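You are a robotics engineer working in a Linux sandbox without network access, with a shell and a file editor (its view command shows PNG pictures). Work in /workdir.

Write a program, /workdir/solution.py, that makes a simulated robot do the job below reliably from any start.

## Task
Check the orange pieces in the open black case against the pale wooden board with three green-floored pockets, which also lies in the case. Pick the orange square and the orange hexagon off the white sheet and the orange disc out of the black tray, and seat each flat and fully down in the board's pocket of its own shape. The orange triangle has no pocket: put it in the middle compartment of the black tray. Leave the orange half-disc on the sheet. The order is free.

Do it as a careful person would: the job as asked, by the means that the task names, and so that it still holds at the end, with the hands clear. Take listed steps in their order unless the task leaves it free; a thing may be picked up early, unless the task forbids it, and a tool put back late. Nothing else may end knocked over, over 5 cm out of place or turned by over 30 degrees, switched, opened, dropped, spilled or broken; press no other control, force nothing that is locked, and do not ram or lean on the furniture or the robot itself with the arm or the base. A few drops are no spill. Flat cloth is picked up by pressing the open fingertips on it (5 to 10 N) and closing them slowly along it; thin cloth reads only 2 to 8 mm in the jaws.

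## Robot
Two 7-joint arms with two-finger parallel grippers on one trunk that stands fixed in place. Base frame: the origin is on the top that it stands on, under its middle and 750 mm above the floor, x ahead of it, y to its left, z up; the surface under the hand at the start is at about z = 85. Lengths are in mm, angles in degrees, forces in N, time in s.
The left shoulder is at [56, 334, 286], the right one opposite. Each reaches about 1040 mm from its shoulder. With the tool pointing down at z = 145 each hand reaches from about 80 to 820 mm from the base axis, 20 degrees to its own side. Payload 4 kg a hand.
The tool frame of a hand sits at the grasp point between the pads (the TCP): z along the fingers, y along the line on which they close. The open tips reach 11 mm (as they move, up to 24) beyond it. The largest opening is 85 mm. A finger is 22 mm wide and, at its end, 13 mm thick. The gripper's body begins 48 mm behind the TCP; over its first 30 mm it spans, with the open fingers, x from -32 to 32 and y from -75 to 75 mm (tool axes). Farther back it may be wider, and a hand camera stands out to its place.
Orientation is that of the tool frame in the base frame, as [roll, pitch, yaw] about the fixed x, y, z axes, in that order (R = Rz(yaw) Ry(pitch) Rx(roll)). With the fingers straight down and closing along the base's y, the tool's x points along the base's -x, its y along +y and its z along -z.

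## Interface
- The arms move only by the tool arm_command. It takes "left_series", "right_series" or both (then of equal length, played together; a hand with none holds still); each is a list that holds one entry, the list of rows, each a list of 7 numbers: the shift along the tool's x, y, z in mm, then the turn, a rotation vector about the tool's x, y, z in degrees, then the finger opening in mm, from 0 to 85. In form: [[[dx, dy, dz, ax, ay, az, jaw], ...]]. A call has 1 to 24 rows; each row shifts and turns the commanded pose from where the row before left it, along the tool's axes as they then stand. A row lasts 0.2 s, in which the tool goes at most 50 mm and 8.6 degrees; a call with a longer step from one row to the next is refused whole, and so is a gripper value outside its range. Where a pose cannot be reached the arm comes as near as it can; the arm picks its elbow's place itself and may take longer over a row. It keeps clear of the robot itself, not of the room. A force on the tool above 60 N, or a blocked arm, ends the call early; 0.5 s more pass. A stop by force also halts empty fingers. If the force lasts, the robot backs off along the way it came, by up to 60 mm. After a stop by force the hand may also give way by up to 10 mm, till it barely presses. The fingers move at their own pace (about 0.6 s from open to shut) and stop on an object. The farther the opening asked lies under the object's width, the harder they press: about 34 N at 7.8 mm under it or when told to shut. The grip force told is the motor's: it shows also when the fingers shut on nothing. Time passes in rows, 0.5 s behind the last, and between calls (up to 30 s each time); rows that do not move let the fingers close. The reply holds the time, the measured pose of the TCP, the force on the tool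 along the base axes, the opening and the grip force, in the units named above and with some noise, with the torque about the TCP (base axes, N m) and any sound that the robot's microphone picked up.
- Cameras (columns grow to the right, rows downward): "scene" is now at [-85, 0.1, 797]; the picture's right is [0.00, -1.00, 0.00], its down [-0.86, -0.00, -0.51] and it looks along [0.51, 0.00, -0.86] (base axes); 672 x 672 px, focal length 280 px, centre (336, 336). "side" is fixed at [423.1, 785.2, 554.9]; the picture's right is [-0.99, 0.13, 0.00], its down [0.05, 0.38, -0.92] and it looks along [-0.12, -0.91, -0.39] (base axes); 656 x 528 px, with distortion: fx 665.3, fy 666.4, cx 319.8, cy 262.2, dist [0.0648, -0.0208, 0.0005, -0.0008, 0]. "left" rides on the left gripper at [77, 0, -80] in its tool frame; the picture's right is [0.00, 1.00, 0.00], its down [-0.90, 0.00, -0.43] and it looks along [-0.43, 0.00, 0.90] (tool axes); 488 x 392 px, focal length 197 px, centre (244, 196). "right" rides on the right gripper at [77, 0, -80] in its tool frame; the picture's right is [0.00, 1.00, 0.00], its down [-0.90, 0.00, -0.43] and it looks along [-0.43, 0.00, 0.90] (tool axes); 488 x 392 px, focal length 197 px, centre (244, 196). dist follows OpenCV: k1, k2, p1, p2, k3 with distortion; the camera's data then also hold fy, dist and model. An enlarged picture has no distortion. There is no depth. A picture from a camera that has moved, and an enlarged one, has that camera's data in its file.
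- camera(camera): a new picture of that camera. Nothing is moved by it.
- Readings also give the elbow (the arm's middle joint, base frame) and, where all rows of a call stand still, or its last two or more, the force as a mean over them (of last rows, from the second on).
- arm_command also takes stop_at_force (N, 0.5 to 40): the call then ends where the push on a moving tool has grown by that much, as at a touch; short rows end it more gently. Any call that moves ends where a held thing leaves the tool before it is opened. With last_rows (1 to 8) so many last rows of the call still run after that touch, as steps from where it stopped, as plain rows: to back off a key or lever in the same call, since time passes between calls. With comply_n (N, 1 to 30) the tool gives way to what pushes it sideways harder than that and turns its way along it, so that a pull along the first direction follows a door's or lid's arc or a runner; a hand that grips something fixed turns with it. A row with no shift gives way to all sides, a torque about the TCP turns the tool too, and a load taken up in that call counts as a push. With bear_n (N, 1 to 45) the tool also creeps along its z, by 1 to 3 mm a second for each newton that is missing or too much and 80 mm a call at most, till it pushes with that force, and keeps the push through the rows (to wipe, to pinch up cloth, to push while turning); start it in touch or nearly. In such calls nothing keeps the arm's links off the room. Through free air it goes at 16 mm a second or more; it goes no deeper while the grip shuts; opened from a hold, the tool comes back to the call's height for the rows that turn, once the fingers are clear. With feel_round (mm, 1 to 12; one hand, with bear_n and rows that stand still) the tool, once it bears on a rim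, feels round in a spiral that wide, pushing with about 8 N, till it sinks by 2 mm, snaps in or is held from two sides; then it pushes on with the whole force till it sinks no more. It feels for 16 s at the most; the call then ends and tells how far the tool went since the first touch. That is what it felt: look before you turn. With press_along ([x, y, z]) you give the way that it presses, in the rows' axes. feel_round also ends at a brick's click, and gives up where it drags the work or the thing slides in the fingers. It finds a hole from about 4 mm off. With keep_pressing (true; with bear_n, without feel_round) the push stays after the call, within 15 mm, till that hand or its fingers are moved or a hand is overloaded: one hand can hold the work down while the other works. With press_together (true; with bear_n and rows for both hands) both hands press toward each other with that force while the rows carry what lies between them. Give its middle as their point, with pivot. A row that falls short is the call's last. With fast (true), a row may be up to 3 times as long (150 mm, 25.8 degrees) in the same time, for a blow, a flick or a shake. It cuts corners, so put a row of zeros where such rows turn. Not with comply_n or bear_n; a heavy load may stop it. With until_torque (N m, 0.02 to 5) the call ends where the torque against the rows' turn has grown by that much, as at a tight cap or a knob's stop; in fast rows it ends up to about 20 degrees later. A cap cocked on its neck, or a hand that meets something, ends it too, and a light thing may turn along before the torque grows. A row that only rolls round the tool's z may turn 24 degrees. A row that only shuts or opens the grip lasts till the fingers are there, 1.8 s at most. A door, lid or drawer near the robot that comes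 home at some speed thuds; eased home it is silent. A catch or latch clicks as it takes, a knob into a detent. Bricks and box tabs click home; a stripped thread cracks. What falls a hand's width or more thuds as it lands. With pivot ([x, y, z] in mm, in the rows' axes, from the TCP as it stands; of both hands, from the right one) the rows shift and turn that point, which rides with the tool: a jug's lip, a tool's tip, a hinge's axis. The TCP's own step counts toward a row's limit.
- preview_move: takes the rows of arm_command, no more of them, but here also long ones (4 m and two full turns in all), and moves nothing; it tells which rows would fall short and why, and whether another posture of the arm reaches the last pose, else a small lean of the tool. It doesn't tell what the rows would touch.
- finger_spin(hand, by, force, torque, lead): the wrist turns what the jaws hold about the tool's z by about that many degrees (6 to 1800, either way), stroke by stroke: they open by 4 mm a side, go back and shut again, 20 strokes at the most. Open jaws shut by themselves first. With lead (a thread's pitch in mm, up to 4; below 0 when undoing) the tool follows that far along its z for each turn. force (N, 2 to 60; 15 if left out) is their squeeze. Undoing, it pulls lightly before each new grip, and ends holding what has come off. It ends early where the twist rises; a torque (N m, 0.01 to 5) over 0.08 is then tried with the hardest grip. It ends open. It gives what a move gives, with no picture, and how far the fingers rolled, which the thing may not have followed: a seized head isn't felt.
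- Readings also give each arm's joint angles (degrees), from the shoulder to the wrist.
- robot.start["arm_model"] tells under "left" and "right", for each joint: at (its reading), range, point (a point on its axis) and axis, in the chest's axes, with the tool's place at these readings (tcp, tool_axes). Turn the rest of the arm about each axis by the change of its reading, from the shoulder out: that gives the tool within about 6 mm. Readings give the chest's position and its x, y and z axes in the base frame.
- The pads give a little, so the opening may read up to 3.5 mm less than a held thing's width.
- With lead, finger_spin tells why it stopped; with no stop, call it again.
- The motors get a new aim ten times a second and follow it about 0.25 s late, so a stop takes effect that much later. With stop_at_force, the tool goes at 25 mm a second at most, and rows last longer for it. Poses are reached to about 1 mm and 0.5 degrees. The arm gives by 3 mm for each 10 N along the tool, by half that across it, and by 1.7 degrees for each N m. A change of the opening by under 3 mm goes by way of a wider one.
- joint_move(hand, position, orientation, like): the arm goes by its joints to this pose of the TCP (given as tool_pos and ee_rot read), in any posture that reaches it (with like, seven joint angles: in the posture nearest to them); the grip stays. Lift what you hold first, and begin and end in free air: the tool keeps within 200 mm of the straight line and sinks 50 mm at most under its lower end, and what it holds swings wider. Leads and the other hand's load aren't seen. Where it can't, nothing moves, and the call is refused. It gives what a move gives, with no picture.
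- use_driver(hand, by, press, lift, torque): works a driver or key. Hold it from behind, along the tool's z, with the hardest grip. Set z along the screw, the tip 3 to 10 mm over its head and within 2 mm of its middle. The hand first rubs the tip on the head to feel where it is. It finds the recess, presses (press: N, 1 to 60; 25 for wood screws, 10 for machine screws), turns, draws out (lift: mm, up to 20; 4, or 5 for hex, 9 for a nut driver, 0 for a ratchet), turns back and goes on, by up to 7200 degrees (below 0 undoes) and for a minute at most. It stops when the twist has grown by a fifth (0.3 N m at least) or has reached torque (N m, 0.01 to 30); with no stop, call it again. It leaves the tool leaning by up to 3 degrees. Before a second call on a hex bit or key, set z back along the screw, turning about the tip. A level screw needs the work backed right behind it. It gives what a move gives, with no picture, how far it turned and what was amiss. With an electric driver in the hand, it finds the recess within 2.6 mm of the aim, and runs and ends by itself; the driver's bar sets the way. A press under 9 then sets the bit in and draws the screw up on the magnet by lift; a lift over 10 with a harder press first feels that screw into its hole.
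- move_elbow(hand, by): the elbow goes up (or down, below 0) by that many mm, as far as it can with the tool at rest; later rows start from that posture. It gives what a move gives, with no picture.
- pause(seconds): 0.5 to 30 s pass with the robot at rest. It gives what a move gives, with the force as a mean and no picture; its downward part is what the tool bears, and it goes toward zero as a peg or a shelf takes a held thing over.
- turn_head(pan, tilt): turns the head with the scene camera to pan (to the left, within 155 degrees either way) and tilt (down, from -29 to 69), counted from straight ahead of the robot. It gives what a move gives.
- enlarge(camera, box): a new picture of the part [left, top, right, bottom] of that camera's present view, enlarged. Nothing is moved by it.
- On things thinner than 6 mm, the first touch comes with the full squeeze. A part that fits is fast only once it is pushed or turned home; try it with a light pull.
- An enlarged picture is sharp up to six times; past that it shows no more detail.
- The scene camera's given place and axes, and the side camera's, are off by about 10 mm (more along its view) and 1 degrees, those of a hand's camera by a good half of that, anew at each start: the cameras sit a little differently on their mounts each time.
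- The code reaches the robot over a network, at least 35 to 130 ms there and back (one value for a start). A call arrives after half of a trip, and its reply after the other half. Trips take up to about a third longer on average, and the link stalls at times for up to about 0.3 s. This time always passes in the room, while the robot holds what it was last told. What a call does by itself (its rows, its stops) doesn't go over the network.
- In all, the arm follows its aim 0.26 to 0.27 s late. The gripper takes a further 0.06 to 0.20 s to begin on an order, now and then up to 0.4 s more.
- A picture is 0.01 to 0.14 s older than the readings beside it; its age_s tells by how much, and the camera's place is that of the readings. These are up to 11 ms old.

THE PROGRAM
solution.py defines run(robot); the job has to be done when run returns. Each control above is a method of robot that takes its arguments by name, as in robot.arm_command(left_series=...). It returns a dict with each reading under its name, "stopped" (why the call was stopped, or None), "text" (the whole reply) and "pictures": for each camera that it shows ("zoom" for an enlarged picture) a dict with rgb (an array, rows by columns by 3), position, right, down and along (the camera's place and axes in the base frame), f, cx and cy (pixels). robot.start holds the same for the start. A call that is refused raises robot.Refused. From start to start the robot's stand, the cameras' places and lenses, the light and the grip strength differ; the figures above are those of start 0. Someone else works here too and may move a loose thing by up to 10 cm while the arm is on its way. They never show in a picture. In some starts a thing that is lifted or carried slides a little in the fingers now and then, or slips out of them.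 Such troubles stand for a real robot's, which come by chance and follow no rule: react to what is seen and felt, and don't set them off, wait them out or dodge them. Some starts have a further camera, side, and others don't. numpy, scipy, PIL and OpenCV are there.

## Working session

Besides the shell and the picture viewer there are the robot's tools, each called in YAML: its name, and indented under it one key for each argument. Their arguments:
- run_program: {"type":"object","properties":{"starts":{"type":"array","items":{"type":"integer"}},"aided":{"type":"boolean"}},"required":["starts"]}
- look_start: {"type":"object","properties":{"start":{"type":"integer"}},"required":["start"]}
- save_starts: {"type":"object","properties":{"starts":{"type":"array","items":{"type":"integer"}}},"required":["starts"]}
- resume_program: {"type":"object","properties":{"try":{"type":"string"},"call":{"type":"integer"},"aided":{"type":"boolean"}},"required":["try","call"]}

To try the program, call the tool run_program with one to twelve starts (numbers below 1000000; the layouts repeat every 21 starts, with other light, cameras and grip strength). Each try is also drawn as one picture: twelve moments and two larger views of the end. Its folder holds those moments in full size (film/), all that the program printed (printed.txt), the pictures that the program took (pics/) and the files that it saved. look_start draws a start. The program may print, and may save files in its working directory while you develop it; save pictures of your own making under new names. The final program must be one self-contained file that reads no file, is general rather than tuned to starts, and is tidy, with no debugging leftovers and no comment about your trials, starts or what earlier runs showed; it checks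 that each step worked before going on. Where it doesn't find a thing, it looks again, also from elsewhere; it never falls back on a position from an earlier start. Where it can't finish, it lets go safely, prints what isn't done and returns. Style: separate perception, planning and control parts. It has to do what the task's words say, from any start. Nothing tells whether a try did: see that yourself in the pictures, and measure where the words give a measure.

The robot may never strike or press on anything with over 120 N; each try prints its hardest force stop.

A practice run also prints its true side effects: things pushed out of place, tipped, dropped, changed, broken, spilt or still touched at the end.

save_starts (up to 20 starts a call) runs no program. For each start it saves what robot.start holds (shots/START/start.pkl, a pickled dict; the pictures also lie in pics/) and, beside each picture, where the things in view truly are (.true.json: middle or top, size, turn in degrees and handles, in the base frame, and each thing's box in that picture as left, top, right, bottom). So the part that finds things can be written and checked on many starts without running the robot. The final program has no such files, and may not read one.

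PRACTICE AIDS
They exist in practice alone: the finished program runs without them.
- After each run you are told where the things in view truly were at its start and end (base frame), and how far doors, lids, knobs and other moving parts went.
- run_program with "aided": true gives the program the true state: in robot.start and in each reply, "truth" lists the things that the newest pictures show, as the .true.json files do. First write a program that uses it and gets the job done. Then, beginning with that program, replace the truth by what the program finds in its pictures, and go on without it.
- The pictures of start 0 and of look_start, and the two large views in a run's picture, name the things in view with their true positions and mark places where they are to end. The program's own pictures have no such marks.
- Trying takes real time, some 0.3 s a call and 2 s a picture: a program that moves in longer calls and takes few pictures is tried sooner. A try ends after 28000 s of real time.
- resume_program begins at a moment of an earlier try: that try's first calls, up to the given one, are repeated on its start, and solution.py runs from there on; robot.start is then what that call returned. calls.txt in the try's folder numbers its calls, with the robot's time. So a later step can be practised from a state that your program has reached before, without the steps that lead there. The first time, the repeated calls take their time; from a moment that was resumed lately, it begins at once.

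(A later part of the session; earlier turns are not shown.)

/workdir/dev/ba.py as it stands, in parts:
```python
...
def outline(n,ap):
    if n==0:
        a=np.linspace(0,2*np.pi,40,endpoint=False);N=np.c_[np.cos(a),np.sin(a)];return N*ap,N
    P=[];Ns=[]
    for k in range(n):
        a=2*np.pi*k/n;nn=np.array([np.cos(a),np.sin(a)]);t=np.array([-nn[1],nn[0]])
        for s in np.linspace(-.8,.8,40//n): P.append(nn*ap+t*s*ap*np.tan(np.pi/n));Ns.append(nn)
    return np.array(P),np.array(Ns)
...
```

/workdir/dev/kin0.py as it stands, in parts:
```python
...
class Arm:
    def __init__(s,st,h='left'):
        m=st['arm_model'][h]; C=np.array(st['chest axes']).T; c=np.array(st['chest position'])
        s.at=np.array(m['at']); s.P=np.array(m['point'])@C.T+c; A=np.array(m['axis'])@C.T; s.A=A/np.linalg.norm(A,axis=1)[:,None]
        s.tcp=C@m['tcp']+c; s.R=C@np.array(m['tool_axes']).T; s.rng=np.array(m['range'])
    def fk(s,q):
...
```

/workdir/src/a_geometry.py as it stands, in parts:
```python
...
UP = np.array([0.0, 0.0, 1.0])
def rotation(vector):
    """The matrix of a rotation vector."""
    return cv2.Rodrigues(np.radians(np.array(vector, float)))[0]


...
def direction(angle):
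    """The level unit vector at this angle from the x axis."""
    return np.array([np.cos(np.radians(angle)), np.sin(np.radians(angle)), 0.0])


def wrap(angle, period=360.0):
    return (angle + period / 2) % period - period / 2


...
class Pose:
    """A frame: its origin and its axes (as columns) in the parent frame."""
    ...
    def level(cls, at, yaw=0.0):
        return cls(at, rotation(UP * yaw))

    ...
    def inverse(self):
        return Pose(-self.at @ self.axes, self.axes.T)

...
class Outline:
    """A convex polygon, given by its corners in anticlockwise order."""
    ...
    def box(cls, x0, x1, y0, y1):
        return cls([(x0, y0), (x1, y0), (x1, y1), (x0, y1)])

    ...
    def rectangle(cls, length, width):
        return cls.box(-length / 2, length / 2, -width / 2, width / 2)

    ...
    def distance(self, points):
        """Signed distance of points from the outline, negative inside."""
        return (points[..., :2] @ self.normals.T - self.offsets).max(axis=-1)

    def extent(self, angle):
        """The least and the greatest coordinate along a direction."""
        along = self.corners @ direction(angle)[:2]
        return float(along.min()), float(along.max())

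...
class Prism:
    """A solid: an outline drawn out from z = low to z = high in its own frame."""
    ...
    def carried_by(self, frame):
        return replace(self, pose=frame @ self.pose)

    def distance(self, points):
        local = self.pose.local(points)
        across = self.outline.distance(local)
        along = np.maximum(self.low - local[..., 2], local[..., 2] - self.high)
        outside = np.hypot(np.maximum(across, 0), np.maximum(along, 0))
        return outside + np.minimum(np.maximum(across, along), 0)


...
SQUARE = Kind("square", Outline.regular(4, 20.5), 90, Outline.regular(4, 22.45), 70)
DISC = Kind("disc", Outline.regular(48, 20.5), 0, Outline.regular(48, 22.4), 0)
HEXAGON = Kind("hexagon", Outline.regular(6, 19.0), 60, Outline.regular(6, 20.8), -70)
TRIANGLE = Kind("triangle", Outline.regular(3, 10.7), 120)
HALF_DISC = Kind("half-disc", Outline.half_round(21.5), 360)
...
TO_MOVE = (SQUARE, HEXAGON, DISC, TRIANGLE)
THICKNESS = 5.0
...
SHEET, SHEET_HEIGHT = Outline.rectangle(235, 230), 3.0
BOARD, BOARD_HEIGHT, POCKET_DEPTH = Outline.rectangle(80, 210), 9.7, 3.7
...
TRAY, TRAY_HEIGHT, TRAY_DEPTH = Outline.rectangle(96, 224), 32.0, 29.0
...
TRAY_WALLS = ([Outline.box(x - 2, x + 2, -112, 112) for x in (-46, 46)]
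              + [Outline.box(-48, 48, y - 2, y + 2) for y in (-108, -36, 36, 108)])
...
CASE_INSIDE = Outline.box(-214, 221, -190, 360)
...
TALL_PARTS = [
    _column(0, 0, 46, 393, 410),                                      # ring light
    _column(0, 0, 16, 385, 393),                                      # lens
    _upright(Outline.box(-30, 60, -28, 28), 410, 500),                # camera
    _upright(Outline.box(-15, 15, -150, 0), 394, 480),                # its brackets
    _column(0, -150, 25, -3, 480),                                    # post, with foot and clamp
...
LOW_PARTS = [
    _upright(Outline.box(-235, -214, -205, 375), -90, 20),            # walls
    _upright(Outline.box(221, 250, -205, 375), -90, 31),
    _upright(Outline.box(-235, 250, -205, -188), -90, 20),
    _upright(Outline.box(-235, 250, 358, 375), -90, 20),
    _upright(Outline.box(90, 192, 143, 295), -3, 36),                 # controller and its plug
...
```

```bash
cd /workdir/src && cat > c_planning.py <<'EOF'


# ==================================================================================================
# Planning
# ==================================================================================================

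class Trouble(Exception):
    """A step did not work out; the job looks again and decides anew."""


@dataclass(frozen=True)
class Aim:
    """A pose of the tool. `heading` is where its camera side faces; with a positive `lean` the
    wrist leans to that side. The fingers close along a level line."""
    at: np.ndarray
    heading: float
    lean: float = 0.0

    @classmethod
    def of(cls, pose):
        heading = np.degrees(np.arctan2(pose.axes[0, 1], -pose.axes[1, 1]))
        return cls(pose.at, 280 + wrap(heading - 280), -np.degrees(np.arcsin(pose.axes[2, 0])))

    @property
    def pose(self):
        axes = rotation(UP * self.heading) @ np.diag([1, -1, -1]) @ rotation((0, -self.lean, 0))
        return Pose(self.at, axes)

    def shifted(self, by):
        return replace(self, at=self.at + by)

    def at_height(self, z):
        return replace(self, at=np.array([*self.at[:2], z]))

    def towards(self, other, share):
        return Aim(self.at + (other.at - self.at) * share,
                   self.heading + (other.heading - self.heading) * share,
                   self.lean + (other.lean - self.lean) * share)

    def steps_to(self, other, shift, turn):
        """Even steps to the other aim, none longer than `shift` or turning more than `turn`."""
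        count = max(np.linalg.norm(other.at - self.at) / shift,
                    np.hypot(other.heading - self.heading, other.lean - self.lean) / turn)
        return [self.towards(other, share) for share in np.linspace(0, 1, int(count) + 2)[1:]]


PAD_HALF_WIDTH, FINGER_THICKNESS = 11.0, 13.5


def tip_reach(gap):
    """How far the fingertips reach beyond the TCP."""
    return float(np.interp(gap, [0, 32.5, 41.2, 48.4, 55, 70.5, 85.5],
                           [23.9, 23.3, 22.3, 21.2, 19.85, 16.25, 10.7]))


def tip_depth(gap, lean):
    """How far the lowest corner of the fingertips lies below the TCP."""
    lean = np.radians(lean)
    return tip_reach(gap) * np.cos(lean) + PAD_HALF_WIDTH * abs(np.sin(lean))


def finger_points(gap):
    """Points on the fingers, in the tool's frame."""
    sections = [(0, (0, 0.5, 1)), (8, (0, 1)), (18, (0, 1)), (29, (0, 1, 1.2)), (40, (0, 1, 2))]
    return np.array([(x, side * (gap / 2 + out * FINGER_THICKNESS), tip_reach(gap) - back)
                     for back, outs in sections for out in outs for side in (-1, 1)
                     for x in np.linspace(-PAD_HALF_WIDTH, PAD_HALF_WIDTH, 5)])


def hand_balls(gap):
    """The hand above the fingers as balls (x, y, z, radius), in the tool's frame."""
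    knuckles = [(0, side * (gap / 2 + 20), tip_reach(gap) - back, 13)
                for side in (-1, 1) for back in (51, 75)]
    body = [(0, 0, z, 46) for z in range(-95, -290, -35)]
    cameras = [(85, 0, -88, 24), (-50, 0, -100, 26), (62, -20, -165, 32), (62, 20, -165, 32)]
    return np.array(knuckles + body + cameras, float)


class Arm:
    """An arm's kinematics, and its links as balls."""
    SHOULDER, ELBOW, WRIST = 1, 3, 5

    def __init__(self, start, hand):
        model = start["arm_model"][hand]
        chest = Pose(start["chest position"], np.transpose(start["chest axes"]))
        self.zero = np.array(model["at"])
        self.range = np.array(model["range"])
        self.points = chest.place(model["point"])
        axes = np.array(model["axis"]) @ chest.axes.T
        self.axes = axes / np.linalg.norm(axes, axis=1, keepdims=True)
        self.tool = chest @ Pose(model["tcp"], np.transpose(model["tool_axes"]))

    def frames(self, joints):
        """The tool's pose, and a point and the axis of each joint."""
        turned, shift, points, axes = np.eye(3), np.zeros(3), [], []
        for point, axis, angle in zip(self.points, self.axes, joints - self.zero):
            points.append(turned @ point + shift)
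            axes.append(turned @ axis)
            turned = turned @ rotation(axis * angle)
            shift = points[-1] - turned @ point
        return Pose(shift, turned) @ self.tool, np.array(points), np.array(axes)

    def _swivel(self, points):
        """How far the elbow is swung from straight up to the left, and which way it swings on."""
        line = points[self.WRIST] - points[self.SHOULDER]
        line /= np.linalg.norm(line)
        left = np.cross(UP, line)
        left /= np.linalg.norm(left)
        elbow = points[self.ELBOW] - points[self.SHOULDER]
        swing = np.cross(elbow, line)
        return np.degrees(np.arctan2(elbow @ left, elbow @ np.cross(line, left))), swing / (swing @ swing)

    def swivel(self, joints):
        return self._swivel(self.frames(joints)[1])[0]

    def solve(self, joints, target, swivel=None, rounds=2):
        """The nearest joint angles that reach a nearby pose, if given with this swing of the elbow."""
        for _ in range(rounds):
            tool, points, axes = self.frames(joints)
            jacobian = np.r_[np.cross(axes, tool.at - points).T / 300, axes.T]
            error = np.r_[(target.at - tool.at) / 300, cv2.Rodrigues(target.axes @ tool.axes.T)[0][:, 0]]
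            if swivel is not None:
                angle, swing = self._swivel(points)
                row = np.cross(axes, points[self.ELBOW] - points) @ swing * (np.arange(7) < self.ELBOW)
                jacobian, error = np.r_[jacobian, [row]], np.r_[error, np.radians(swivel - angle)]
            damped = jacobian @ jacobian.T + 1e-5 * np.eye(len(error))
            joints = joints + np.clip(np.degrees(jacobian.T @ np.linalg.solve(damped, error)), -25, 25)
        return joints

    def follow(self, joints, aims, swivel=None):
        """The postures that the arm takes as the tool passes through the aims."""
        postures = []
        for aim in aims:
            joints = self.solve(joints, aim.pose, swivel)
            postures.append(joints)
        return postures

    def leeway(self, postures):
        """The least angle left to a joint's limit."""
        return float(min(np.min(postures - self.range[:, 0]), np.min(self.range[:, 1] - postures)))

    def balls(self, postures, gap):
        """The centres of the balls in each posture, and their radii."""
        hand, shares = hand_balls(gap), np.linspace(0, 1, 9)[:, None]
        centres = []
        for joints in postures:
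            tool, points, _ = self.frames(joints)
            shoulder, elbow, wrist = points[[self.SHOULDER, self.ELBOW, self.WRIST]]
            centres.append(np.r_[(shoulder + elbow)[None] / 2, elbow + shares * (wrist - elbow),
                                 tool.place(hand[:, :3])])
        return np.array(centres), np.r_[60, 68, 60, 52, 48, 48, 48, 50, 55, 62, hand[:, 3]]


@dataclass
class Scene:
    """Where things were last seen."""
    sheet: Pose
    board: Pose = None
    tray: Pose = None
    pieces: dict = field(default_factory=dict)

    def solids(self, without=None):
        """Everything that the robot must keep clear of."""
        solids = [part.carried_by(self.sheet) for part in TALL_PARTS + LOW_PARTS]
        solids.append(Prism(self.sheet, SHEET, -SHEET_HEIGHT, 0))
        solids.append(Prism(self.sheet, CASE_INSIDE, -90, -SHEET_HEIGHT))
        solids.append(Prism(self.sheet, Outline.rectangle(3000, 3000), -200, -80))
        if self.board:
            solids.append(Prism(self.board, BOARD, -BOARD_HEIGHT, 0))
        if self.tray:
            solids += [Prism(self.tray, wall, -TRAY_HEIGHT, 0) for wall in TRAY_WALLS]
        else:
            solids.append(Prism(self.sheet, Outline.box(115, 221, -190, 145), -3, TRAY_HEIGHT))
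        return solids + [Prism(pose, kind.outline, -THICKNESS, 0)
                         for kind, pose in self.pieces.items() if kind != without]

    def pocket(self, kind):
        """The middle of a pocket, at the height of the board's top."""
        return self.board @ Pose((0, kind.pocket_y, 0))


def clearance(solids, points, radii=0.0):
    return float(min(np.min(solid.distance(points) - radii) for solid in solids))


@dataclass
class Load:
    """A piece in the hand: its pose in the tool's frame."""
    kind: Kind
    pose: Pose

    def points(self):
        corners = self.kind.outline.corners
        corners = np.r_[corners, (corners + np.roll(corners, 1, axis=0)) / 2][::1 + len(corners) // 12]
        return self.pose.place(np.c_[corners, np.full(len(corners), -THICKNESS)])


@dataclass
class Grasp:
    """How to take a piece: `closing` is the heading of the fingers' line in the piece's frame."""
    kind: Kind
    heading: float
    lean: float
    closing: float
    offset: float = 0.0
    spare: float = 10.0

    @property
    def width(self):
        low, high = self.kind.outline.extent(self.closing)
        return high - low

    @property
    def opening(self):
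        return self.width + self.spare

    def aim(self, piece):
        """The tool's aim with the fingers shut on the piece, just clear of what it lies on."""
        heading = self.heading
        if self.kind.period:
            heading += wrap(piece.yaw + self.closing + 90 - heading, self.kind.period)
        middle = np.mean(self.kind.outline.extent(self.closing)) + self.offset
        lean = np.radians(self.lean)
        # Leaning pads hold with their low corner, so the piece's middle goes near that corner.
        inset = min(PAD_HALF_WIDTH, 1.5 / max(abs(np.tan(lean)), 1e-6))
        tip = -tip_reach(self.width) * np.sin(lean) + np.sign(lean) * (PAD_HALF_WIDTH - inset) * np.cos(lean)
        at = piece.at + direction(heading - 90) * middle - direction(heading) * tip
        return Aim(at + UP * (TIP_LIFT - THICKNESS + tip_depth(self.width, self.lean)), heading, self.lean)


TIP_LIFT = 0.8
SWIVEL = 80.0
HEADINGS = (160.0, 375.0)
ARM_MARGIN, TIP_MARGIN, JOINT_MARGIN = 15.0, 3.0, 6.0
EASY_POSTURE = np.array([-30.0, 70.0, -95.0, 110.0, 70.0, 85.0, 95.0])


class Planner:
    """Chooses grasps and routes that keep the whole arm clear of the scene."""

    def __init__(self, arm, scene):
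        self.arm = arm
        self.scene = scene

    def hub(self, heading=240.0, lean=-10.0, height=130.0):
        """A place over the bare deck beside the sheet, where the arm has room to turn."""
        return Aim(self.scene.sheet.place((-20, 170, height)), heading, lean)

    def posture(self, aim):
        """The joint angles for an aim with the elbow swung out, or None if it is out of reach."""
        start = Aim.of(self.arm.frames(EASY_POSTURE)[0])
        joints = self.arm.follow(EASY_POSTURE, start.steps_to(aim, 90, 30) + [aim], SWIVEL)[-1]
        reached = np.linalg.norm(self.arm.frames(joints)[0].at - aim.at) < 1
        return joints if reached and self.arm.leeway(joints) > JOINT_MARGIN + 3 else None

    def arm_room(self, postures, gap, solids):
        return clearance(solids, *self.arm.balls(postures, gap))

    def aim_room(self, aim, gap, solids):
        joints = self.posture(aim)
        return -np.inf if joints is None else self.arm_room([joints], gap, solids)

    @staticmethod
    def tip_points(gap, load):
        return np.r_[finger_points(gap), load.points()] if load else finger_points(gap)

    def hover(self, aim, gap, load=None, room=TIP_MARGIN + 3, without=None):
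        """The lowest aim straight above this one at which fingers and load are clear of all."""
        solids, points = self.scene.solids(without), aim.pose.place(self.tip_points(gap, load))
        rise = next((z for z in range(0, 120, 2) if clearance(solids, points + UP * z) >= room), 120)
        return aim.shifted(UP * rise)

    # ---- routes

    def route(self, joints, goal, gap, load=None):
        """The corners of a clear way to the goal, as low as it can be."""
        start = Aim.of(self.arm.frames(joints)[0])
        solids, points = self.scene.solids(load and load.kind), self.tip_points(gap, load)
        ends = clearance(solids, np.array([aim.pose.place(points) for aim in (start, goal)]))
        low, high = sorted((start.at[2], goal.at[2]))
        halfway = start.towards(goal, 0.5)
        detours = [[], [replace(start, heading=goal.heading, lean=goal.lean)],
                   [replace(goal, heading=start.heading, lean=start.lean)],
                   [self.hub(halfway.heading, halfway.lean)],
                   [self.hub(start.heading, start.lean), self.hub(goal.heading, goal.lean)]]
        best = (-np.inf, None)
        for detour, heights in itertools.product(detours, (np.arange(high, high + 80, 4),
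                                                           np.arange(low, high - 15, 4))):
            for z in heights:
                corners = [aim.at_height(z) for aim in (start, *detour, goal)] + [goal]
                if self._tips_room(start, corners, points, solids) >= min(TIP_MARGIN, ends - 0.5):
                    room = self._route_room(joints, start, corners, gap, solids)
                    if room >= ARM_MARGIN:
                        return corners
                    best = max(best, (room, corners), key=lambda option: option[0])
                    break
        if best[0] < min(ARM_MARGIN / 2, self.arm_room([joints], gap, solids) - 1):
            raise Trouble("no clear way for the arm")
        return best[1]

    @staticmethod
    def _steps(start, corners, shift, turn):
        return [step for a, b in zip([start, *corners], corners) for step in a.steps_to(b, shift, turn)]

    def _tips_room(self, start, corners, points, solids):
        swept = np.array([aim.pose.place(points) for aim in self._steps(start, corners, 12, 8)])
        return clearance(solids, swept[swept[..., 2] < swept[..., 2].min() + 70])

    def _route_room(self, joints, start, corners, gap, solids):
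        postures = self.arm.follow(joints, self._steps(start, corners, 20, 7))
        if self.arm.leeway(np.array(postures)) < min(JOINT_MARGIN, self.arm.leeway(joints) - 1):
            return -np.inf
        return self.arm_room(postures, gap, solids)

    def elbow_change(self, joints, gap):
        """How far to raise the elbow to bring it back to its usual swing; 0 to leave it."""
        tool, points, _ = self.arm.frames(joints)
        swivel, postures = self.arm.swivel(joints), [joints]
        if abs(swivel - SWIVEL) < 8:
            return 0.0
        for angle in np.linspace(swivel, SWIVEL, 7)[1:]:
            postures.append(self.arm.solve(postures[-1], tool, angle))
        solids = self.scene.solids()
        needed = min(ARM_MARGIN, self.arm_room([joints], gap, solids) - 1)
        if self.arm_room(postures, gap, solids) < needed or self.arm.leeway(np.array(postures)) < 2:
            return 0.0
        return float(self.arm.frames(postures[-1])[1][Arm.ELBOW, 2] - points[Arm.ELBOW, 2])

    def unfolding(self, joints, gap):
        """Postures to pass through, joint by joint, from any start to the working posture."""
        high = self.posture(Aim(self.scene.sheet.place((-30, 280, 230)), 190))
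        if high is None:
            raise Trouble("the case is out of the arm's reach")

        def upright(turn):
            return np.array([turn, 0, np.clip(-turn, -170, 170), 100, 0, 80, high[6]])

        ways = [[high], [upright(joints[0]), high], [upright(joints[0]), upright(high[0]), high]]
        solids, rooms = self.scene.solids(), []
        for way in ways:
            passed = np.vstack([np.linspace(a, b, 16) for a, b in zip([joints, *way], way)])
            strayed = np.ptp([self.arm.frames(q)[0].at for q in passed], axis=0).max()
            rooms.append(min(self.arm_room(passed, gap, solids), 45) - max(strayed - 280, 0))
        if max(rooms) < min(ARM_MARGIN, self.arm_room([joints], gap, solids) - 5):
            raise Trouble("no clear way to the working posture")
        return ways[int(np.argmax(rooms))]

    def parking(self, arm, joints):
        """The corners of a way that takes the idle right hand away from the case."""
        start = Aim.of(arm.frames(joints)[0])
        aside = min(start.at[1], self.scene.sheet.at[1] - 380)
        goal = replace(start, at=np.array([min(start.at[0], 500), aside, max(start.at[2], 380)]))
        ways = [[start.at_height(goal.at[2]), goal], [goal],
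                [replace(start, at=np.array([start.at[0], aside, start.at[2]])), goal],
                [start.at_height(goal.at[2]).shifted((30, 0, 0)), goal.shifted((30, 0, 0)), goal]]
        return max(ways, key=lambda way: min(40, clearance(self.scene.solids(), *arm.balls(
            arm.follow(joints, self._steps(start, way, 20, 7)), 85))))

    # ---- grasps and places

    def finger_room(self, aim, gap, floor, without):
        """How far the fingers stay from all that stands higher than the floor they come down to."""
        solids = [solid for solid in self.scene.solids(without)
                  if solid.pose.place(UP * solid.high)[2] > floor + 2 or solid.pose.tilt > 10]
        points = aim.pose.place(finger_points(gap))
        return clearance(solids, np.r_[points, points + UP * 12, points + UP * 24])

    def grasps(self, kind, piece):
        """Ways to take the piece, each with a cost, the cheapest first."""
        closings = np.arange(0, 360, 180 if kind is TRIANGLE else 360)
        options = []
        for closing, lean in itertools.product(closings, (0, -10, 10, -17, 17, -24, 24)):
            first = piece.yaw + closing + 90 if kind.period else self._tray_yaw() + 90
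            for heading in np.arange(first - 720, first + 720, kind.period or 15):
                if not HEADINGS[0] <= heading <= HEADINGS[1]:
                    continue
                rated = []
                for spare, offset in [(10, 0), (7, 0), *itertools.product((7, 9), (-2, -1, 1, 2))]:
                    grasp = Grasp(kind, heading, lean, closing, offset, spare)
                    room = self.finger_room(grasp.aim(piece), grasp.opening, piece.at[2] - THICKNESS, kind)
                    room = min(room, spare / 2 - abs(offset) + 1)
                    rated.append((6 * max(6 - room, 0) + 40 * max(1 - room, 0), grasp))
                    if room >= 6:
                        break
                cost, grasp = min(rated, key=lambda option: option[0])
                options.append((cost + abs(lean) + abs(heading - 260) / 20, grasp))
        return sorted(options, key=lambda option: option[0])

    def _tray_yaw(self):
        return (self.scene.tray or self.scene.sheet).yaw

    def choose_grasp(self, kind, piece, tried=()):
        """The best grasp with which the piece can be both taken and put in its place."""
        solids, best = self.scene.solids(kind), (150.0, None)
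        for cost, grasp in self.grasps(kind, piece):
            if cost >= best[0]:
                break
            aim = grasp.aim(piece)
            cost += 12 * sum(abs(grasp.heading - earlier.heading) < 20 for earlier in tried)
            cost += self._crowding(aim, self.hover(aim, grasp.opening, room=10), grasp.opening, solids)
            if cost < best[0]:
                cost += self.placements(Load(kind, aim.pose.inverse() @ piece), aim, grasp.width)[0][0]
                best = min(best, (cost, grasp), key=lambda option: option[0])
        if best[1] is None:
            raise Trouble(f"no room to take the {kind.name}")
        return best[1]

    def _crowding(self, aim, above, gap, solids):
        """A cost that grows as the arm comes near things, at an aim and above it."""
        joints = self.posture(aim)
        if joints is None:
            return np.inf
        room = self.arm_room([joints, self.arm.solve(joints, above.pose)], gap, solids)
        return np.inf if room < ARM_MARGIN / 2 else max(30 - room, 0) / 2 + 4 * max(ARM_MARGIN - room, 0)

    def place(self, kind):
        """The pose in which a piece is let go: level, with its underside at the height of its place."""
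        if kind.pocket:
            return self.scene.pocket(kind) @ Pose(UP * THICKNESS)
        return self.scene.tray @ Pose(UP * (THICKNESS - TRAY_DEPTH))

    def place_aim(self, load, heading):
        """The aim, with a heading near the given one, that brings the load level to its place."""
        place, normal = self.place(load.kind), load.pose.axes[:, 2]
        lean = np.degrees(np.arctan2(-normal[0], -normal[2]))
        if load.kind.pocket and load.kind.period:
            held = Aim(np.zeros(3), heading, lean).pose @ load.pose
            heading += wrap(place.yaw - held.yaw, load.kind.period)
        held = Aim(np.zeros(3), heading, lean).pose @ load.pose
        return Aim(place.at - held.at, heading, lean)

    def placements(self, load, origin, gap):
        """Aims that put the load in its place, each with a cost, the cheapest first."""
        kind, options = load.kind, [(np.inf, None)]
        solids, floor = self.scene.solids(kind), self.place(kind).at[2] - THICKNESS
        turn = kind.period if kind.pocket and kind.period else 30
        for heading in np.arange(self.place(kind).yaw - 360, 720, turn):
            aim = self.place_aim(load, heading)
            if HEADINGS[0] <= aim.heading <= HEADINGS[1]:
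                room = self.finger_room(aim, gap + 8, floor, kind)
                cost = 4 * max(8 - room, 0) + 40 * max(1 - room, 0) + abs(aim.heading - origin.heading) / 15
                if cost < min(option[0] for option in options):
                    above = self.hover(aim, gap, load, 10, kind)
                    options.append((cost + self._crowding(aim, above, gap + 8, solids), aim))
        return sorted(options, key=lambda option: option[0])
EOF
cd /workdir && cat > dev/t2.py <<'EOF'
import pickle,json,time
exec(''.join(open('/workdir/src/'+f).read() for f in ['a_geometry.py','b_perception.py','c_planning.py']))
np.set_printoptions(precision=1,suppress=True,linewidth=200)
def scene_of(S):
    sh=Pose.level([*S,88]); L=lambda x,y,z,a:Pose.level([S[0]+x,S[1]+y,z],a)
    return Scene(sh,L(-171,20,94.7,0),L(168,2,117,0),{SQUARE:L(-19,25,93,57),HEXAGON:L(-51,-60,93,0),DISC:L(171,67,94,0),TRIANGLE:L(60,57,93,90),HALF_DISC:L(36,-24,93,130)})
if __name__=='__main__':
  for i in range(20):
    s=pickle.load(open(f'shots/{i}/start.pkl','rb')); t=json.load(open(f'shots/{i}/pics/000_scene.true.json'))['things']
    S=(np.array([x for x in t if x['name']=='square piece'][0]['centre'])-[-19,25,3])[:2]
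    sc=scene_of(S); arm=Arm(s,'left'); P=Planner(arm,sc); q=np.array(s['left_joint angles']); t0=time.time()
    way=P.unfolding(q,85); passed=np.vstack([np.linspace(a,b,16) for a,b in zip([q,*way],way)])
    ra=Arm(s,'right'); rq=np.array(s['right_joint angles']); pk=P.parking(ra,rq); st=Aim.of(ra.frames(rq)[0])
    print(i,len(way),way[-1],'room',round(P.arm_room([q],85,sc.solids())),round(P.arm_room(passed,85,sc.solids())),'right',len(pk),round(clearance(sc.solids(),*ra.balls([rq],85))),round(clearance(sc.solids(),*ra.balls(ra.follow(rq,P._steps(st,pk,20,7)),85))),round(time.time()-t0,1))
    if i<3:
        for k in TO_MOVE:
            t0=time.time(); g=P.choose_grasp(k,sc.pieces[k]); a=g.aim(sc.pieces[k]); ld=Load(k,a.pose.inverse()@sc.pieces[k]); c,pa=P.placements(ld,a,g.width)[0]
            print('  ',k.name,g.heading,g.lean,g.closing,g.offset,g.spare,round(g.width,1),'room',round(P.aim_room(a,g.opening,sc.solids(k))),round(P.finger_room(a,g.opening,sc.pieces[k].at[2]-5,k),1),P.posture(a),'place',round(c),round(pa.heading),round(pa.lean),round(P.aim_room(pa,g.opening,sc.solids(k))),P.posture(pa),round(time.time()-t0,1))
EOF
python3 dev/t2.py
```

```text
0 1 [ -41.    53.1 -112.1   94.5   50.   104.6  103.7] room 142 142 right 1 2 3 0.3
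   square 327.0 -17 0 0 10 41.0 room 41 31.1 [ -4.3  71.6 -93.5 112.6  88.3  82.  -77. ] place 2 360 -17 40 [  10.6   67.2 -100.4  132.8   76.4   95.6 -144. ] 0.8
   hexagon 210.0 17 0 0 10 38.0 room 22 27.0 [ 22.5  74.  -88.9  89.1  84.8 102.4  39.7] place 0 210 17 30 [ 30.4  72.3 -91.7 101.1  77.8 104.3  19.1] 1.0
   disc 270.0 0 0 2 9 41.0 room 11 3.7 [  0.1  75.4 -85.3  60.4  75.   93.2  29.7] place 4 210 0 31 [  8.4  69.7 -95.8 113.8  69.1  86.9  27.3] 9.6
   triangle 240.0 -10 180 0 10 32.1 room 23 19.6 [-10.1  73.6 -88.9  85.2  66.5  83.2  45.4] place 43 240 -10 13 [  3.9  76.4 -84.1  52.2  66.7  89.4  63.8] 7.0Traceback (most recent call last):
  File "/workdir/dev/t2.py", line 12, in <module>
    way=P.unfolding(q,85); passed=np.vstack([np.linspace(a,b,16) for a,b in zip([q,*way],way)])
  File "<string>", line 832, in unfolding
Trouble: no clear way to the working posture
```

```bash
cd /workdir && cat > dev/t3.py <<'EOF'
import sys; sys.path.insert(0,'dev')
from t2 import *
for i in (1,3,4,7):
    s=pickle.load(open(f'shots/{i}/start.pkl','rb')); t=json.load(open(f'shots/{i}/pics/000_scene.true.json'))['things']
    S=(np.array([x for x in t if x['name']=='square piece'][0]['centre'])-[-19,25,3])[:2]
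    sc=scene_of(S); arm=Arm(s,'left'); P=Planner(arm,sc); joints=np.array(s['left_joint angles'])
    high = P.posture(Aim(sc.sheet.place((-30, 280, 230)), 190)); print(i,joints,high)
    def upright(turn): return np.array([turn, 0, np.clip(-turn, -170, 170), 100, 0, 80, high[6]])
    print(arm.frames(upright(0))[0].at,arm.frames(upright(60))[0].at,arm.frames(np.array([60,0,60,100,0,80,0]))[0].at)
EOF
python3 dev/t3.py
```

```text
1 [119.3 -22.7  82.   98.5  22.6  85.2 140. ] [ -54.6   51.6 -118.2  102.4   45.2  103.2  106.7]
[369.6 328.7 342.6] [-96.   74.2 342.6] [379.7 322.8 342.6]
3 [ 24.6  -0.4  -4.2  92.2   0.   88.2 151.2] [ -41.    53.1 -112.1   94.4   50.   104.7  103.7]
[369.6 328.6 342.5] [-95.9  74.3 342.5] [379.8 322.7 342.5]
4 [ 87.9 -11.7  50.7  96.6   9.1  90.9 142.3] [ -54.6   51.6 -118.2  102.4   45.2  103.2  106.7]
[369.7 328.7 342.6] [-95.8  74.3 342.6] [379.7 322.7 342.6]
7 [  24.3   20.5   49.5   78.6  -15.4   87.8 -156.1] [ -54.6   51.6 -118.2  102.4   45.2  103.2  106.8]
[369.4 328.6 342.3] [-96.1  74.3 342.3] [379.6 322.7 342.3]
```

```bash
cd /workdir && python3 - <<'EOF'
import re
p='src/c_planning.py'; s=open(p).read()
s=s.replace('''    sections = [(0, (0, 0.5, 1)), (8, (0, 1)), (18, (0, 1)), (29, (0, 1, 1.2)), (40, (0, 1, 2))]
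''','''    sections = [(0, (0, 0.5, 1)), (9, (0, 1)), (19, (0, 1)), (29, (0, 1.2)), (40, (0, 1, 2)),
                (52, (1, 2.4)), (75, (2.4,))]
''')
s=s.replace('''def hand_balls(gap):
    """The hand above the fingers as balls (x, y, z, radius), in the tool's frame."""
    knuckles = [(0, side * (gap / 2 + 20), tip_reach(gap) - back, 13)
                for side in (-1, 1) for back in (51, 75)]
    body = [(0, 0, z, 46) for z in range(-95, -290, -35)]
    cameras = [(85, 0, -88, 24), (-50, 0, -100, 26), (62, -20, -165, 32), (62, 20, -165, 32)]
    return np.array(knuckles + body + cameras, float)
''','''# The hand above the fingers, with its cameras, as balls (x, y, z, radius) in the tool's frame.
HAND_BALLS = np.array([*((0, 0, z, 46) for z in range(-95, -290, -35)), (0, -35, -75, 30),
                       (0, 35, -75, 30), (85, 0, -88, 24), (-50, 0, -100, 26), (62, -20, -165, 32),
                       (62, 20, -165, 32)], float)
''')
s=s.replace('''    def balls(self, postures, gap):''','''    def balls(self, postures):''')
s=s.replace('''        hand, shares = hand_balls(gap), np.linspace(0, 1, 9)[:, None]
        centres = []
''','''        shares, centres = np.linspace(0, 1, 9)[:, None], []
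''')
s=s.replace('hand[:, :3]','HAND_BALLS[:, :3]').replace('hand[:, 3]','HAND_BALLS[:, 3]')
s=s.replace('def arm_room(self, postures, gap, solids)','def arm_room(self, postures, solids)').replace('self.arm.balls(postures, gap)','self.arm.balls(postures)')
s=s.replace('def aim_room(self, aim, gap, solids)','def aim_room(self, aim, solids)')
s=re.sub(r'(arm_room\([^\n]*?), gap, solids\)',r'\1, solids)',s)
s=s.replace('_route_room(joints, start, corners, gap, solids)','_route_room(joints, start, corners, solids)').replace('_route_room(self, joints, start, corners, gap, solids)','_route_room(self, joints, start, corners, solids)')
s=s.replace('def elbow_change(self, joints, gap)','def elbow_change(self, joints)').replace('def unfolding(self, joints, gap)','def unfolding(self, joints)')
s=s.replace('self._steps(start, way, 20, 7)), 85))))','self._steps(start, way, 20, 7))))))')
s=s.replace('np.clip(-turn, -170, 170)','turn')
s=s.replace("Aim(self.scene.sheet.place((-30, 280, 230)), 190)","Aim(self.scene.sheet.place((-10, 190, 180)), 230, -12)")
s=s.replace('''            cost += self._crowding(aim, self.hover(aim, grasp.opening, room=10), grasp.opening, solids)''','''            cost += self._crowding(aim, self.hover(aim, grasp.opening, room=10), solids)''')
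s=s.replace('self._crowding(aim, above, gap + 8, solids)','self._crowding(aim, above, solids)').replace('def _crowding(self, aim, above, gap, solids)','def _crowding(self, aim, above, solids)')
s=s.replace('''        return np.inf if room < ARM_MARGIN / 2 else max(30 - room, 0) / 2 + 4 * max(ARM_MARGIN - room, 0)''','''        if room < ARM_MARGIN / 2:
            return np.inf
        return max(30 - room, 0) / 2 + 4 * max(ARM_MARGIN - room, 0) + max(20 - self.arm.leeway(joints), 0)''')
s=s.replace('''def clearance(solids, points, radii=0.0):
    return float(min(np.min(solid.distance(points) - radii) for solid in solids))
''','''def clearance(solids, points, radii=0.0):
    return float(min((np.min(solid.distance(points) - radii) for solid in solids), default=np.inf))


def nearby(solids, point, reach):
    return [solid for solid in solids if solid.distance(point) < reach]
''')
s=s.replace('''    def finger_room(self, aim, gap, floor, without):
        """How far the fingers stay from all that stands higher than the floor they come down to."""
        solids = [solid for solid in self.scene.solids(without)
                  if solid.pose.place(UP * solid.high)[2] > floor + 2 or solid.pose.tilt > 10]
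        points = aim.pose.place(finger_points(gap))
        return clearance(solids, np.r_[points, points + UP * 12, points + UP * 24])
''','''    def around(self, kind, piece):
        """What stands near a piece, and higher than what the piece lies on."""
        floor = piece.at[2] - THICKNESS
        return [solid for solid in nearby(self.scene.solids(kind), piece.at + UP * 25, 90)
                if solid.pose.place(UP * solid.high)[2] > floor + 2 or solid.pose.tilt > 10]

    @staticmethod
    def finger_room(aim, gap, solids):
        """How far the fingers stay from the solids as they come down to the aim."""
        points = aim.pose.place(finger_points(gap))
        return clearance(solids, np.r_[points, points + UP * 14])
''')
s=s.replace('''        options = []
        for closing, lean''','''        solids, options = self.around(kind, piece), []
        for closing, lean''')
s=s.replace('self.finger_room(grasp.aim(piece), grasp.opening, piece.at[2] - THICKNESS, kind)','self.finger_room(grasp.aim(piece), grasp.opening, solids)')
s=s.replace('''        solids, floor = self.scene.solids(kind), self.place(kind).at[2] - THICKNESS
''','''        solids, around = self.scene.solids(kind), self.around(kind, self.place(kind))
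''').replace('self.finger_room(aim, gap + 8, floor, kind)','self.finger_room(aim, gap + 8, around)')
s=s.replace('''        solids, points = self.scene.solids(without), aim.pose.place(self.tip_points(gap, load))
''','''        solids = nearby(self.scene.solids(without), aim.at, 130)
        points = aim.pose.place(self.tip_points(gap, load))
''')
open(p,'w').write(s)
p='dev/t2.py'; s=open(p).read()
s=s.replace('unfolding(q,85)','unfolding(q)').replace(',85,sc.solids',',sc.solids').replace('[rq],85','[rq]').replace(',20,7)),85)',',20,7)))').replace('a,g.opening,sc.solids','a,sc.solids').replace('sc.pieces[k].at[2]-5,k','P.around(k,sc.pieces[k])')
open(p,'w').write(s)
EOF
python3 dev/t2.py
```

```text
0 1 [ -30.5   59.2 -102.8   90.4   47.8   95.2   61.9] room 143 86 right 1 2 3 0.2
   square 237.0 -17 0 0 10 41.0 room 31 22.9 [-10.5  73.5 -89.9  95.2  62.7  75.3  40. ] place 4 180 -17 36 [ -7.5  71.1 -94.  111.8  54.4  82.6  77.1] 0.4
   hexagon 330.0 -24 0 0 10 38.0 room 22 30.4 [ 10.4  73.  -92.  111.8  97.5  86.7 -93.6] place 0 330 -24 51 [  22.9   70.7  -95.4  123.1   92.5   94.5 -116.2] 0.9
   disc 270.0 0 0 2 9 41.0 room 23 3.7 [  0.1  75.4 -85.3  60.4  75.   93.2  29.7] place 4 210 0 58 [  8.4  69.7 -95.8 113.8  69.1  86.9  27.3] 3.3
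   triangle 240.0 -10 180 0 10 32.1 room 46 19.6 [-10.1  73.6 -88.9  85.2  66.5  83.2  45.4] place 24 270 -10 29 [  0.9  75.6 -85.3  61.1  70.4  84.1  28.3] 3.1
1 3 [ -41.9   57.6 -107.9  100.5   43.8   93.5   62.1] room 109 83 right 3 15 24 0.3
   square 237.0 -17 0 0 10 41.0 room 31 22.9 [-18.2  72.1 -92.6 108.6  62.7  72.5  34.4] place 4 180 -17 36 [-13.   69.1 -97.5 124.3  52.5  78.2  70.9] 0.5
   hexagon 330.0 -17 0 0 10 38.0 room 14 30.1 [  7.6  70.9 -94.8 117.8  87.8  87.  -96.5] place 4 330 -17 29 [  22.1   68.2  -98.8  128.4   82.1   92.  -121.5] 1.2
   disc 270.0 0 0 2 9 41.0 room 23 3.7 [ -9.8  73.9 -87.9  78.2  73.9  91.3  21.7] place 4 330 0 49 [   7.2   67.6  -99.5  125.4   66.4   84.4 -103.3] 3.4
   triangle 240.0 -10 180 0 10 32.1 room 46 19.6 [-18.6  72.3 -91.5  99.2  65.9  80.9  39.9] place 24 270 -10 29 [ -8.8  74.2 -87.8  78.8  70.6  81.6  20.4] 3.3
2 1 [ -33.6   57.9 -107.1   99.1   45.1   92.6   55.6] room 60 46 right 2 5 24 0.3
   square 237.0 -17 0 0 10 41.0 room 31 22.9 [-10.6  72.6 -91.6 104.   64.   72.7  31.3] place 4 180 -17 36 [ -4.8  70.1 -95.8 118.8  54.   78.7  68. ] 0.5
   hexagon 330.0 -24 0 0 10 38.0 room 22 30.4 [  15.2   72.3  -93.1  116.8   96.3   89.9 -102.8] place 1 330 -24 35 [  30.8   70.3  -96.   125.4   89.9   97.6 -125.9] 1.2
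   disc 270.0 0 0 2 9 41.0 room 23 3.7 [ -3.   74.4 -87.1  72.9  74.2  91.9  20.2] place 4 210 0 55 [ 13.5  68.9 -97.2 118.5  68.1  86.1  17.4] 3.8
   triangle 240.0 -10 180 0 10 32.1 room 46 19.6 [-11.4  72.7 -90.6  94.9  66.7  81.1  37. ] place 24 270 -10 29 [ -2.   74.6 -87.   73.4  71.2  82.1  19. ] 4.1
3 3 [ -30.5   59.2 -102.8   90.4   47.7   95.3   62. ] room 92 85 right 1 1 2 0.3
4 3 [ -41.9   57.6 -107.9  100.6   43.8   93.5   62. ] room 74 74 right 3 5 16 0.2
5 2 [ -33.6   57.9 -107.1   99.1   45.1   92.6   55.6] room 43 43 right 1 -15 5 0.2
6 3 [ -30.5   59.2 -102.9   90.5   47.7   95.3   62. ] room 94 85 right 1 11 19 0.2
7 1 [ -41.9   57.6 -107.9  100.5   43.8   93.5   62.1] room 144 64 right 2 -28 -15 0.2
8 1 [ -33.6   57.9 -107.1   99.1   45.1   92.6   55.6] room 102 75 right 2 7 21 0.2
9 1 [ -30.5   59.2 -102.8   90.4   47.7   95.3   61.9] room 109 79 right 1 -4 -14 0.2
10 1 [ -41.9   57.7 -107.9  100.5   43.8   93.5   62. ] room 152 86 right 1 24 34 0.2
11 1 [ -33.6   57.9 -107.1   99.1   45.1   92.6   55.6] room 168 86 right 2 -2 11 0.2
12 1 [ -30.5   59.2 -102.8   90.4   47.7   95.2   61.9] room 101 48 right 1 2 4 0.2
13 1 [ -41.9   57.7 -107.9  100.6   43.8   93.5   62. ] room 85 77 right 3 1 12 0.3
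14 1 [ -33.6   57.9 -107.1   99.1   45.1   92.6   55.6] room 124 86 right 3 -7 4 0.3
15 1 [ -33.6   57.9 -107.1   99.1   45.1   92.6   55.6] room 70 51 right 3 -8 -7 0.2
16 1 [ -33.6   57.9 -107.1   99.1   45.1   92.6   55.6] room 70 49 right 1 -7 12 0.3
17 1 [ -33.6   57.9 -107.1   99.1   45.1   92.6   55.6] room 118 85 right 1 30 38 0.3
18 1 [ -33.6   57.9 -107.1   99.1   45.1   92.6   55.6] room 106 79 right 2 2 21 0.3
19 1 [ -33.6   57.9 -107.1   99.1   45.1   92.6   55.6] room 85 64 right 1 2 17 0.2
```

```bash
cd /workdir && python3 - <<'EOF'
p='src/c_planning.py'; s=open(p).read()
a=s.index('        ways = [[start.at_height(goal.at[2]), goal], [goal],'); b=s.index('    # ---- grasps and places')
s=s[:a]+'''        solids = self.scene.solids()

        def crowding(way):
            centres, radii = arm.balls(arm.follow(joints, self._steps(start, way, 15, 7)))
            rooms = np.min([(solid.distance(centres) - radii).min(axis=1) for solid in solids], axis=0)
            return np.exp(-rooms / 10).sum()

        escapes = [np.array(step) * 35 for step in itertools.product((0, 1, -1), (0, -1), (0, 1))]
        return min(([start.shifted(step), goal.shifted(step * [1, 0, 0])] for step in escapes), key=crowding)

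'''+s[b:]
s=s.replace('(0, -10, 10, -17, 17, -24, 24)','(0, -10, 10, -15, 15, -20, 20, -25)')
s=s.replace('SWIVEL = 80.0','SWIVEL = 88.0')
open(p,'w').write(s)
p='dev/t2.py'; s=open(p).read()
s=s.replace("'right',len(pk)","'right',pk[0].at-st.at")
open(p,'w').write(s)
EOF
python3 dev/t2.py
```

```text
0 1 [ -28.8   63.8 -108.5   90.5   52.   100.    57.5] room 143 86 right [-35.   0.   0.] 2 19 0.5
   square 237.0 -20 0 0 10 41.0 room 45 22.9 [-11.8  79.  -95.7  95.2  65.9  79.   39.3] place 7 180 -20 32 [ -7.1  77.3 -98.6 109.8  55.7  88.6  75.5] 0.5
   hexagon 330.0 -20 0 0 10 38.0 room 17 30.3 [ 11.1  78.  -97.7 107.8  96.3  93.3 -88.9] place 3 330 -20 53 [  22.4   76.  -100.8  119.8   91.1  100.  -111.8] 0.9
   disc 270.0 0 0 2 9 41.0 room 23 3.7 [  0.2  78.9 -92.6  60.4  81.6  97.7  28.5] place 4 210 0 58 [   9.6   75.2 -101.2  113.8   71.9   93.9   24.5] 3.2
   triangle 240.0 -10 180 0 10 32.1 room 46 19.6 [ -9.7  78.2 -95.4  85.2  71.8  88.9  43. ] place 24 270 -10 29 [  1.   79.1 -92.6  61.1  77.1  88.5  26.9] 3.1
1 3 [ -39.6   62.4 -112.9  100.6   47.2   98.3   56.9] room 109 80 right [35.  0. 35.] 15 26 0.5
   square 237.0 -20 0 0 10 41.0 room 45 22.9 [-19.4  78.  -97.8 108.5  65.2  76.6  33.7] place 7 180 -20 32 [ -12.6   75.7 -101.4  122.4   53.2   84.3   69.1] 0.6
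   hexagon 330.0 -20 0 0 10 38.0 room 17 30.3 [   9.1   76.6 -100.2  120.7   93.    95.4 -100. ] place 6 330 -20 33 [  25.5   74.  -103.7  130.7   85.   101.8 -126.6] 1.0
   disc 270.0 0 0 2 9 41.0 room 23 3.7 [ -9.5  78.2 -94.7  78.2  79.4  96.9  20.2] place 4 330 0 54 [   8.8   73.3 -104.4  125.5   68.1   91.6 -106.7] 3.3
   triangle 240.0 -10 180 0 10 32.1 room 46 19.6 [-17.9  77.4 -97.5  99.2  70.3  87.2  37.1] place 24 270 -10 29 [ -8.5  78.5 -94.6  78.8  76.3  87.1  18.5] 3.0
2 2 [ -31.4   62.7 -112.2   99.1   48.8   97.5   50.6] room 60 60 right [  0. -35.   0.] 5 22 0.3
   square 237.0 -20 0 0 10 41.0 room 45 22.9 [-12.   78.4 -97.1 104.1  66.9  76.5  30.5] place 7 180 -20 32 [  -4.7   76.5 -100.1  117.    55.    84.5   66.5] 0.5
   hexagon 330.0 -20 0 0 10 38.0 room 17 30.3 [ 15.4  77.5 -98.7 113.   95.   96.1 -98.2] place 6 330 -20 53 [  29.7   75.6 -101.4  122.4   88.7  102.6 -121.7] 0.8
   disc 270.0 0 0 2 9 41.0 room 23 3.7 [ -2.8  78.5 -94.   72.9  80.1  97.2  18.8] place 4 210 0 58 [  14.8   74.5 -102.4  118.6   70.5   93.1   14.4] 2.8
   triangle 240.0 -10 180 0 10 32.1 room 46 19.6 [-10.8  77.7 -96.8  94.9  71.4  87.3  34.4] place 24 270 -10 29 [ -1.8  78.7 -93.9  73.4  77.3  87.4  17.3] 3.5
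3 3 [ -28.8   63.8 -108.5   90.4   51.9  100.1   57.6] room 92 83 right [-35.   0.   0.] 1 19 0.5
4 3 [ -39.5   62.4 -112.9  100.6   47.2   98.3   56.9] room 74 74 right [ 35. -35.  35.] 5 17 0.4
5 2 [ -31.4   62.7 -112.2   99.2   48.8   97.5   50.6] room 43 43 right [  0. -35.   0.] -15 2 0.4
6 3 [ -28.8   63.8 -108.5   90.5   51.9  100.1   57.5] room 94 83 right [-35. -35.   0.] 11 27 0.4
7 1 [ -39.6   62.4 -112.9  100.5   47.2   98.3   56.9] room 144 54 right [ 35. -35.   0.] -28 -13 0.3
8 1 [ -31.4   62.6 -112.2   99.1   48.8   97.5   50.6] room 102 74 right [ 35. -35.   0.] 7 24 0.4
9 1 [ -28.8   63.8 -108.5   90.4   51.9  100.1   57.5] room 109 78 right [-35.   0.   0.] -4 14 0.4
10 1 [ -39.5   62.4 -112.9  100.6   47.2   98.3   56.9] room 152 86 right [-35. -35.   0.] 24 35 0.4
11 1 [ -31.4   62.7 -112.2   99.2   48.8   97.4   50.6] room 168 86 right [ 35. -35.   0.] -2 14 0.3
12 2 [ -28.8   63.8 -108.5   90.5   51.9  100.    57.5] room 101 51 right [-35.   0.   0.] 2 20 0.4
13 1 [ -39.6   62.4 -112.9  100.6   47.2   98.3   56.9] room 85 76 right [ 35. -35.   0.] 1 13 0.5
14 1 [ -31.4   62.7 -112.2   99.1   48.8   97.5   50.6] room 124 86 right [ 35. -35.   0.] -7 9 0.4
15 1 [ -31.4   62.6 -112.2   99.1   48.8   97.5   50.7] room 70 46 right [35.  0.  0.] -8 1 0.5
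16 2 [ -31.4   62.6 -112.2   99.2   48.8   97.5   50.6] room 70 60 right [  0. -35.   0.] -7 11 0.4
17 1 [ -31.4   62.7 -112.2   99.2   48.8   97.5   50.6] room 118 84 right [  0. -35.  35.] 30 33 0.4
18 1 [ -31.4   62.7 -112.2   99.2   48.8   97.5   50.6] room 106 78 right [  0. -35.   0.] 2 18 0.3
19 1 [ -31.4   62.7 -112.2   99.1   48.8   97.5   50.6] room 85 62 right [ 35. -35.   0.] 2 18 0.3
```

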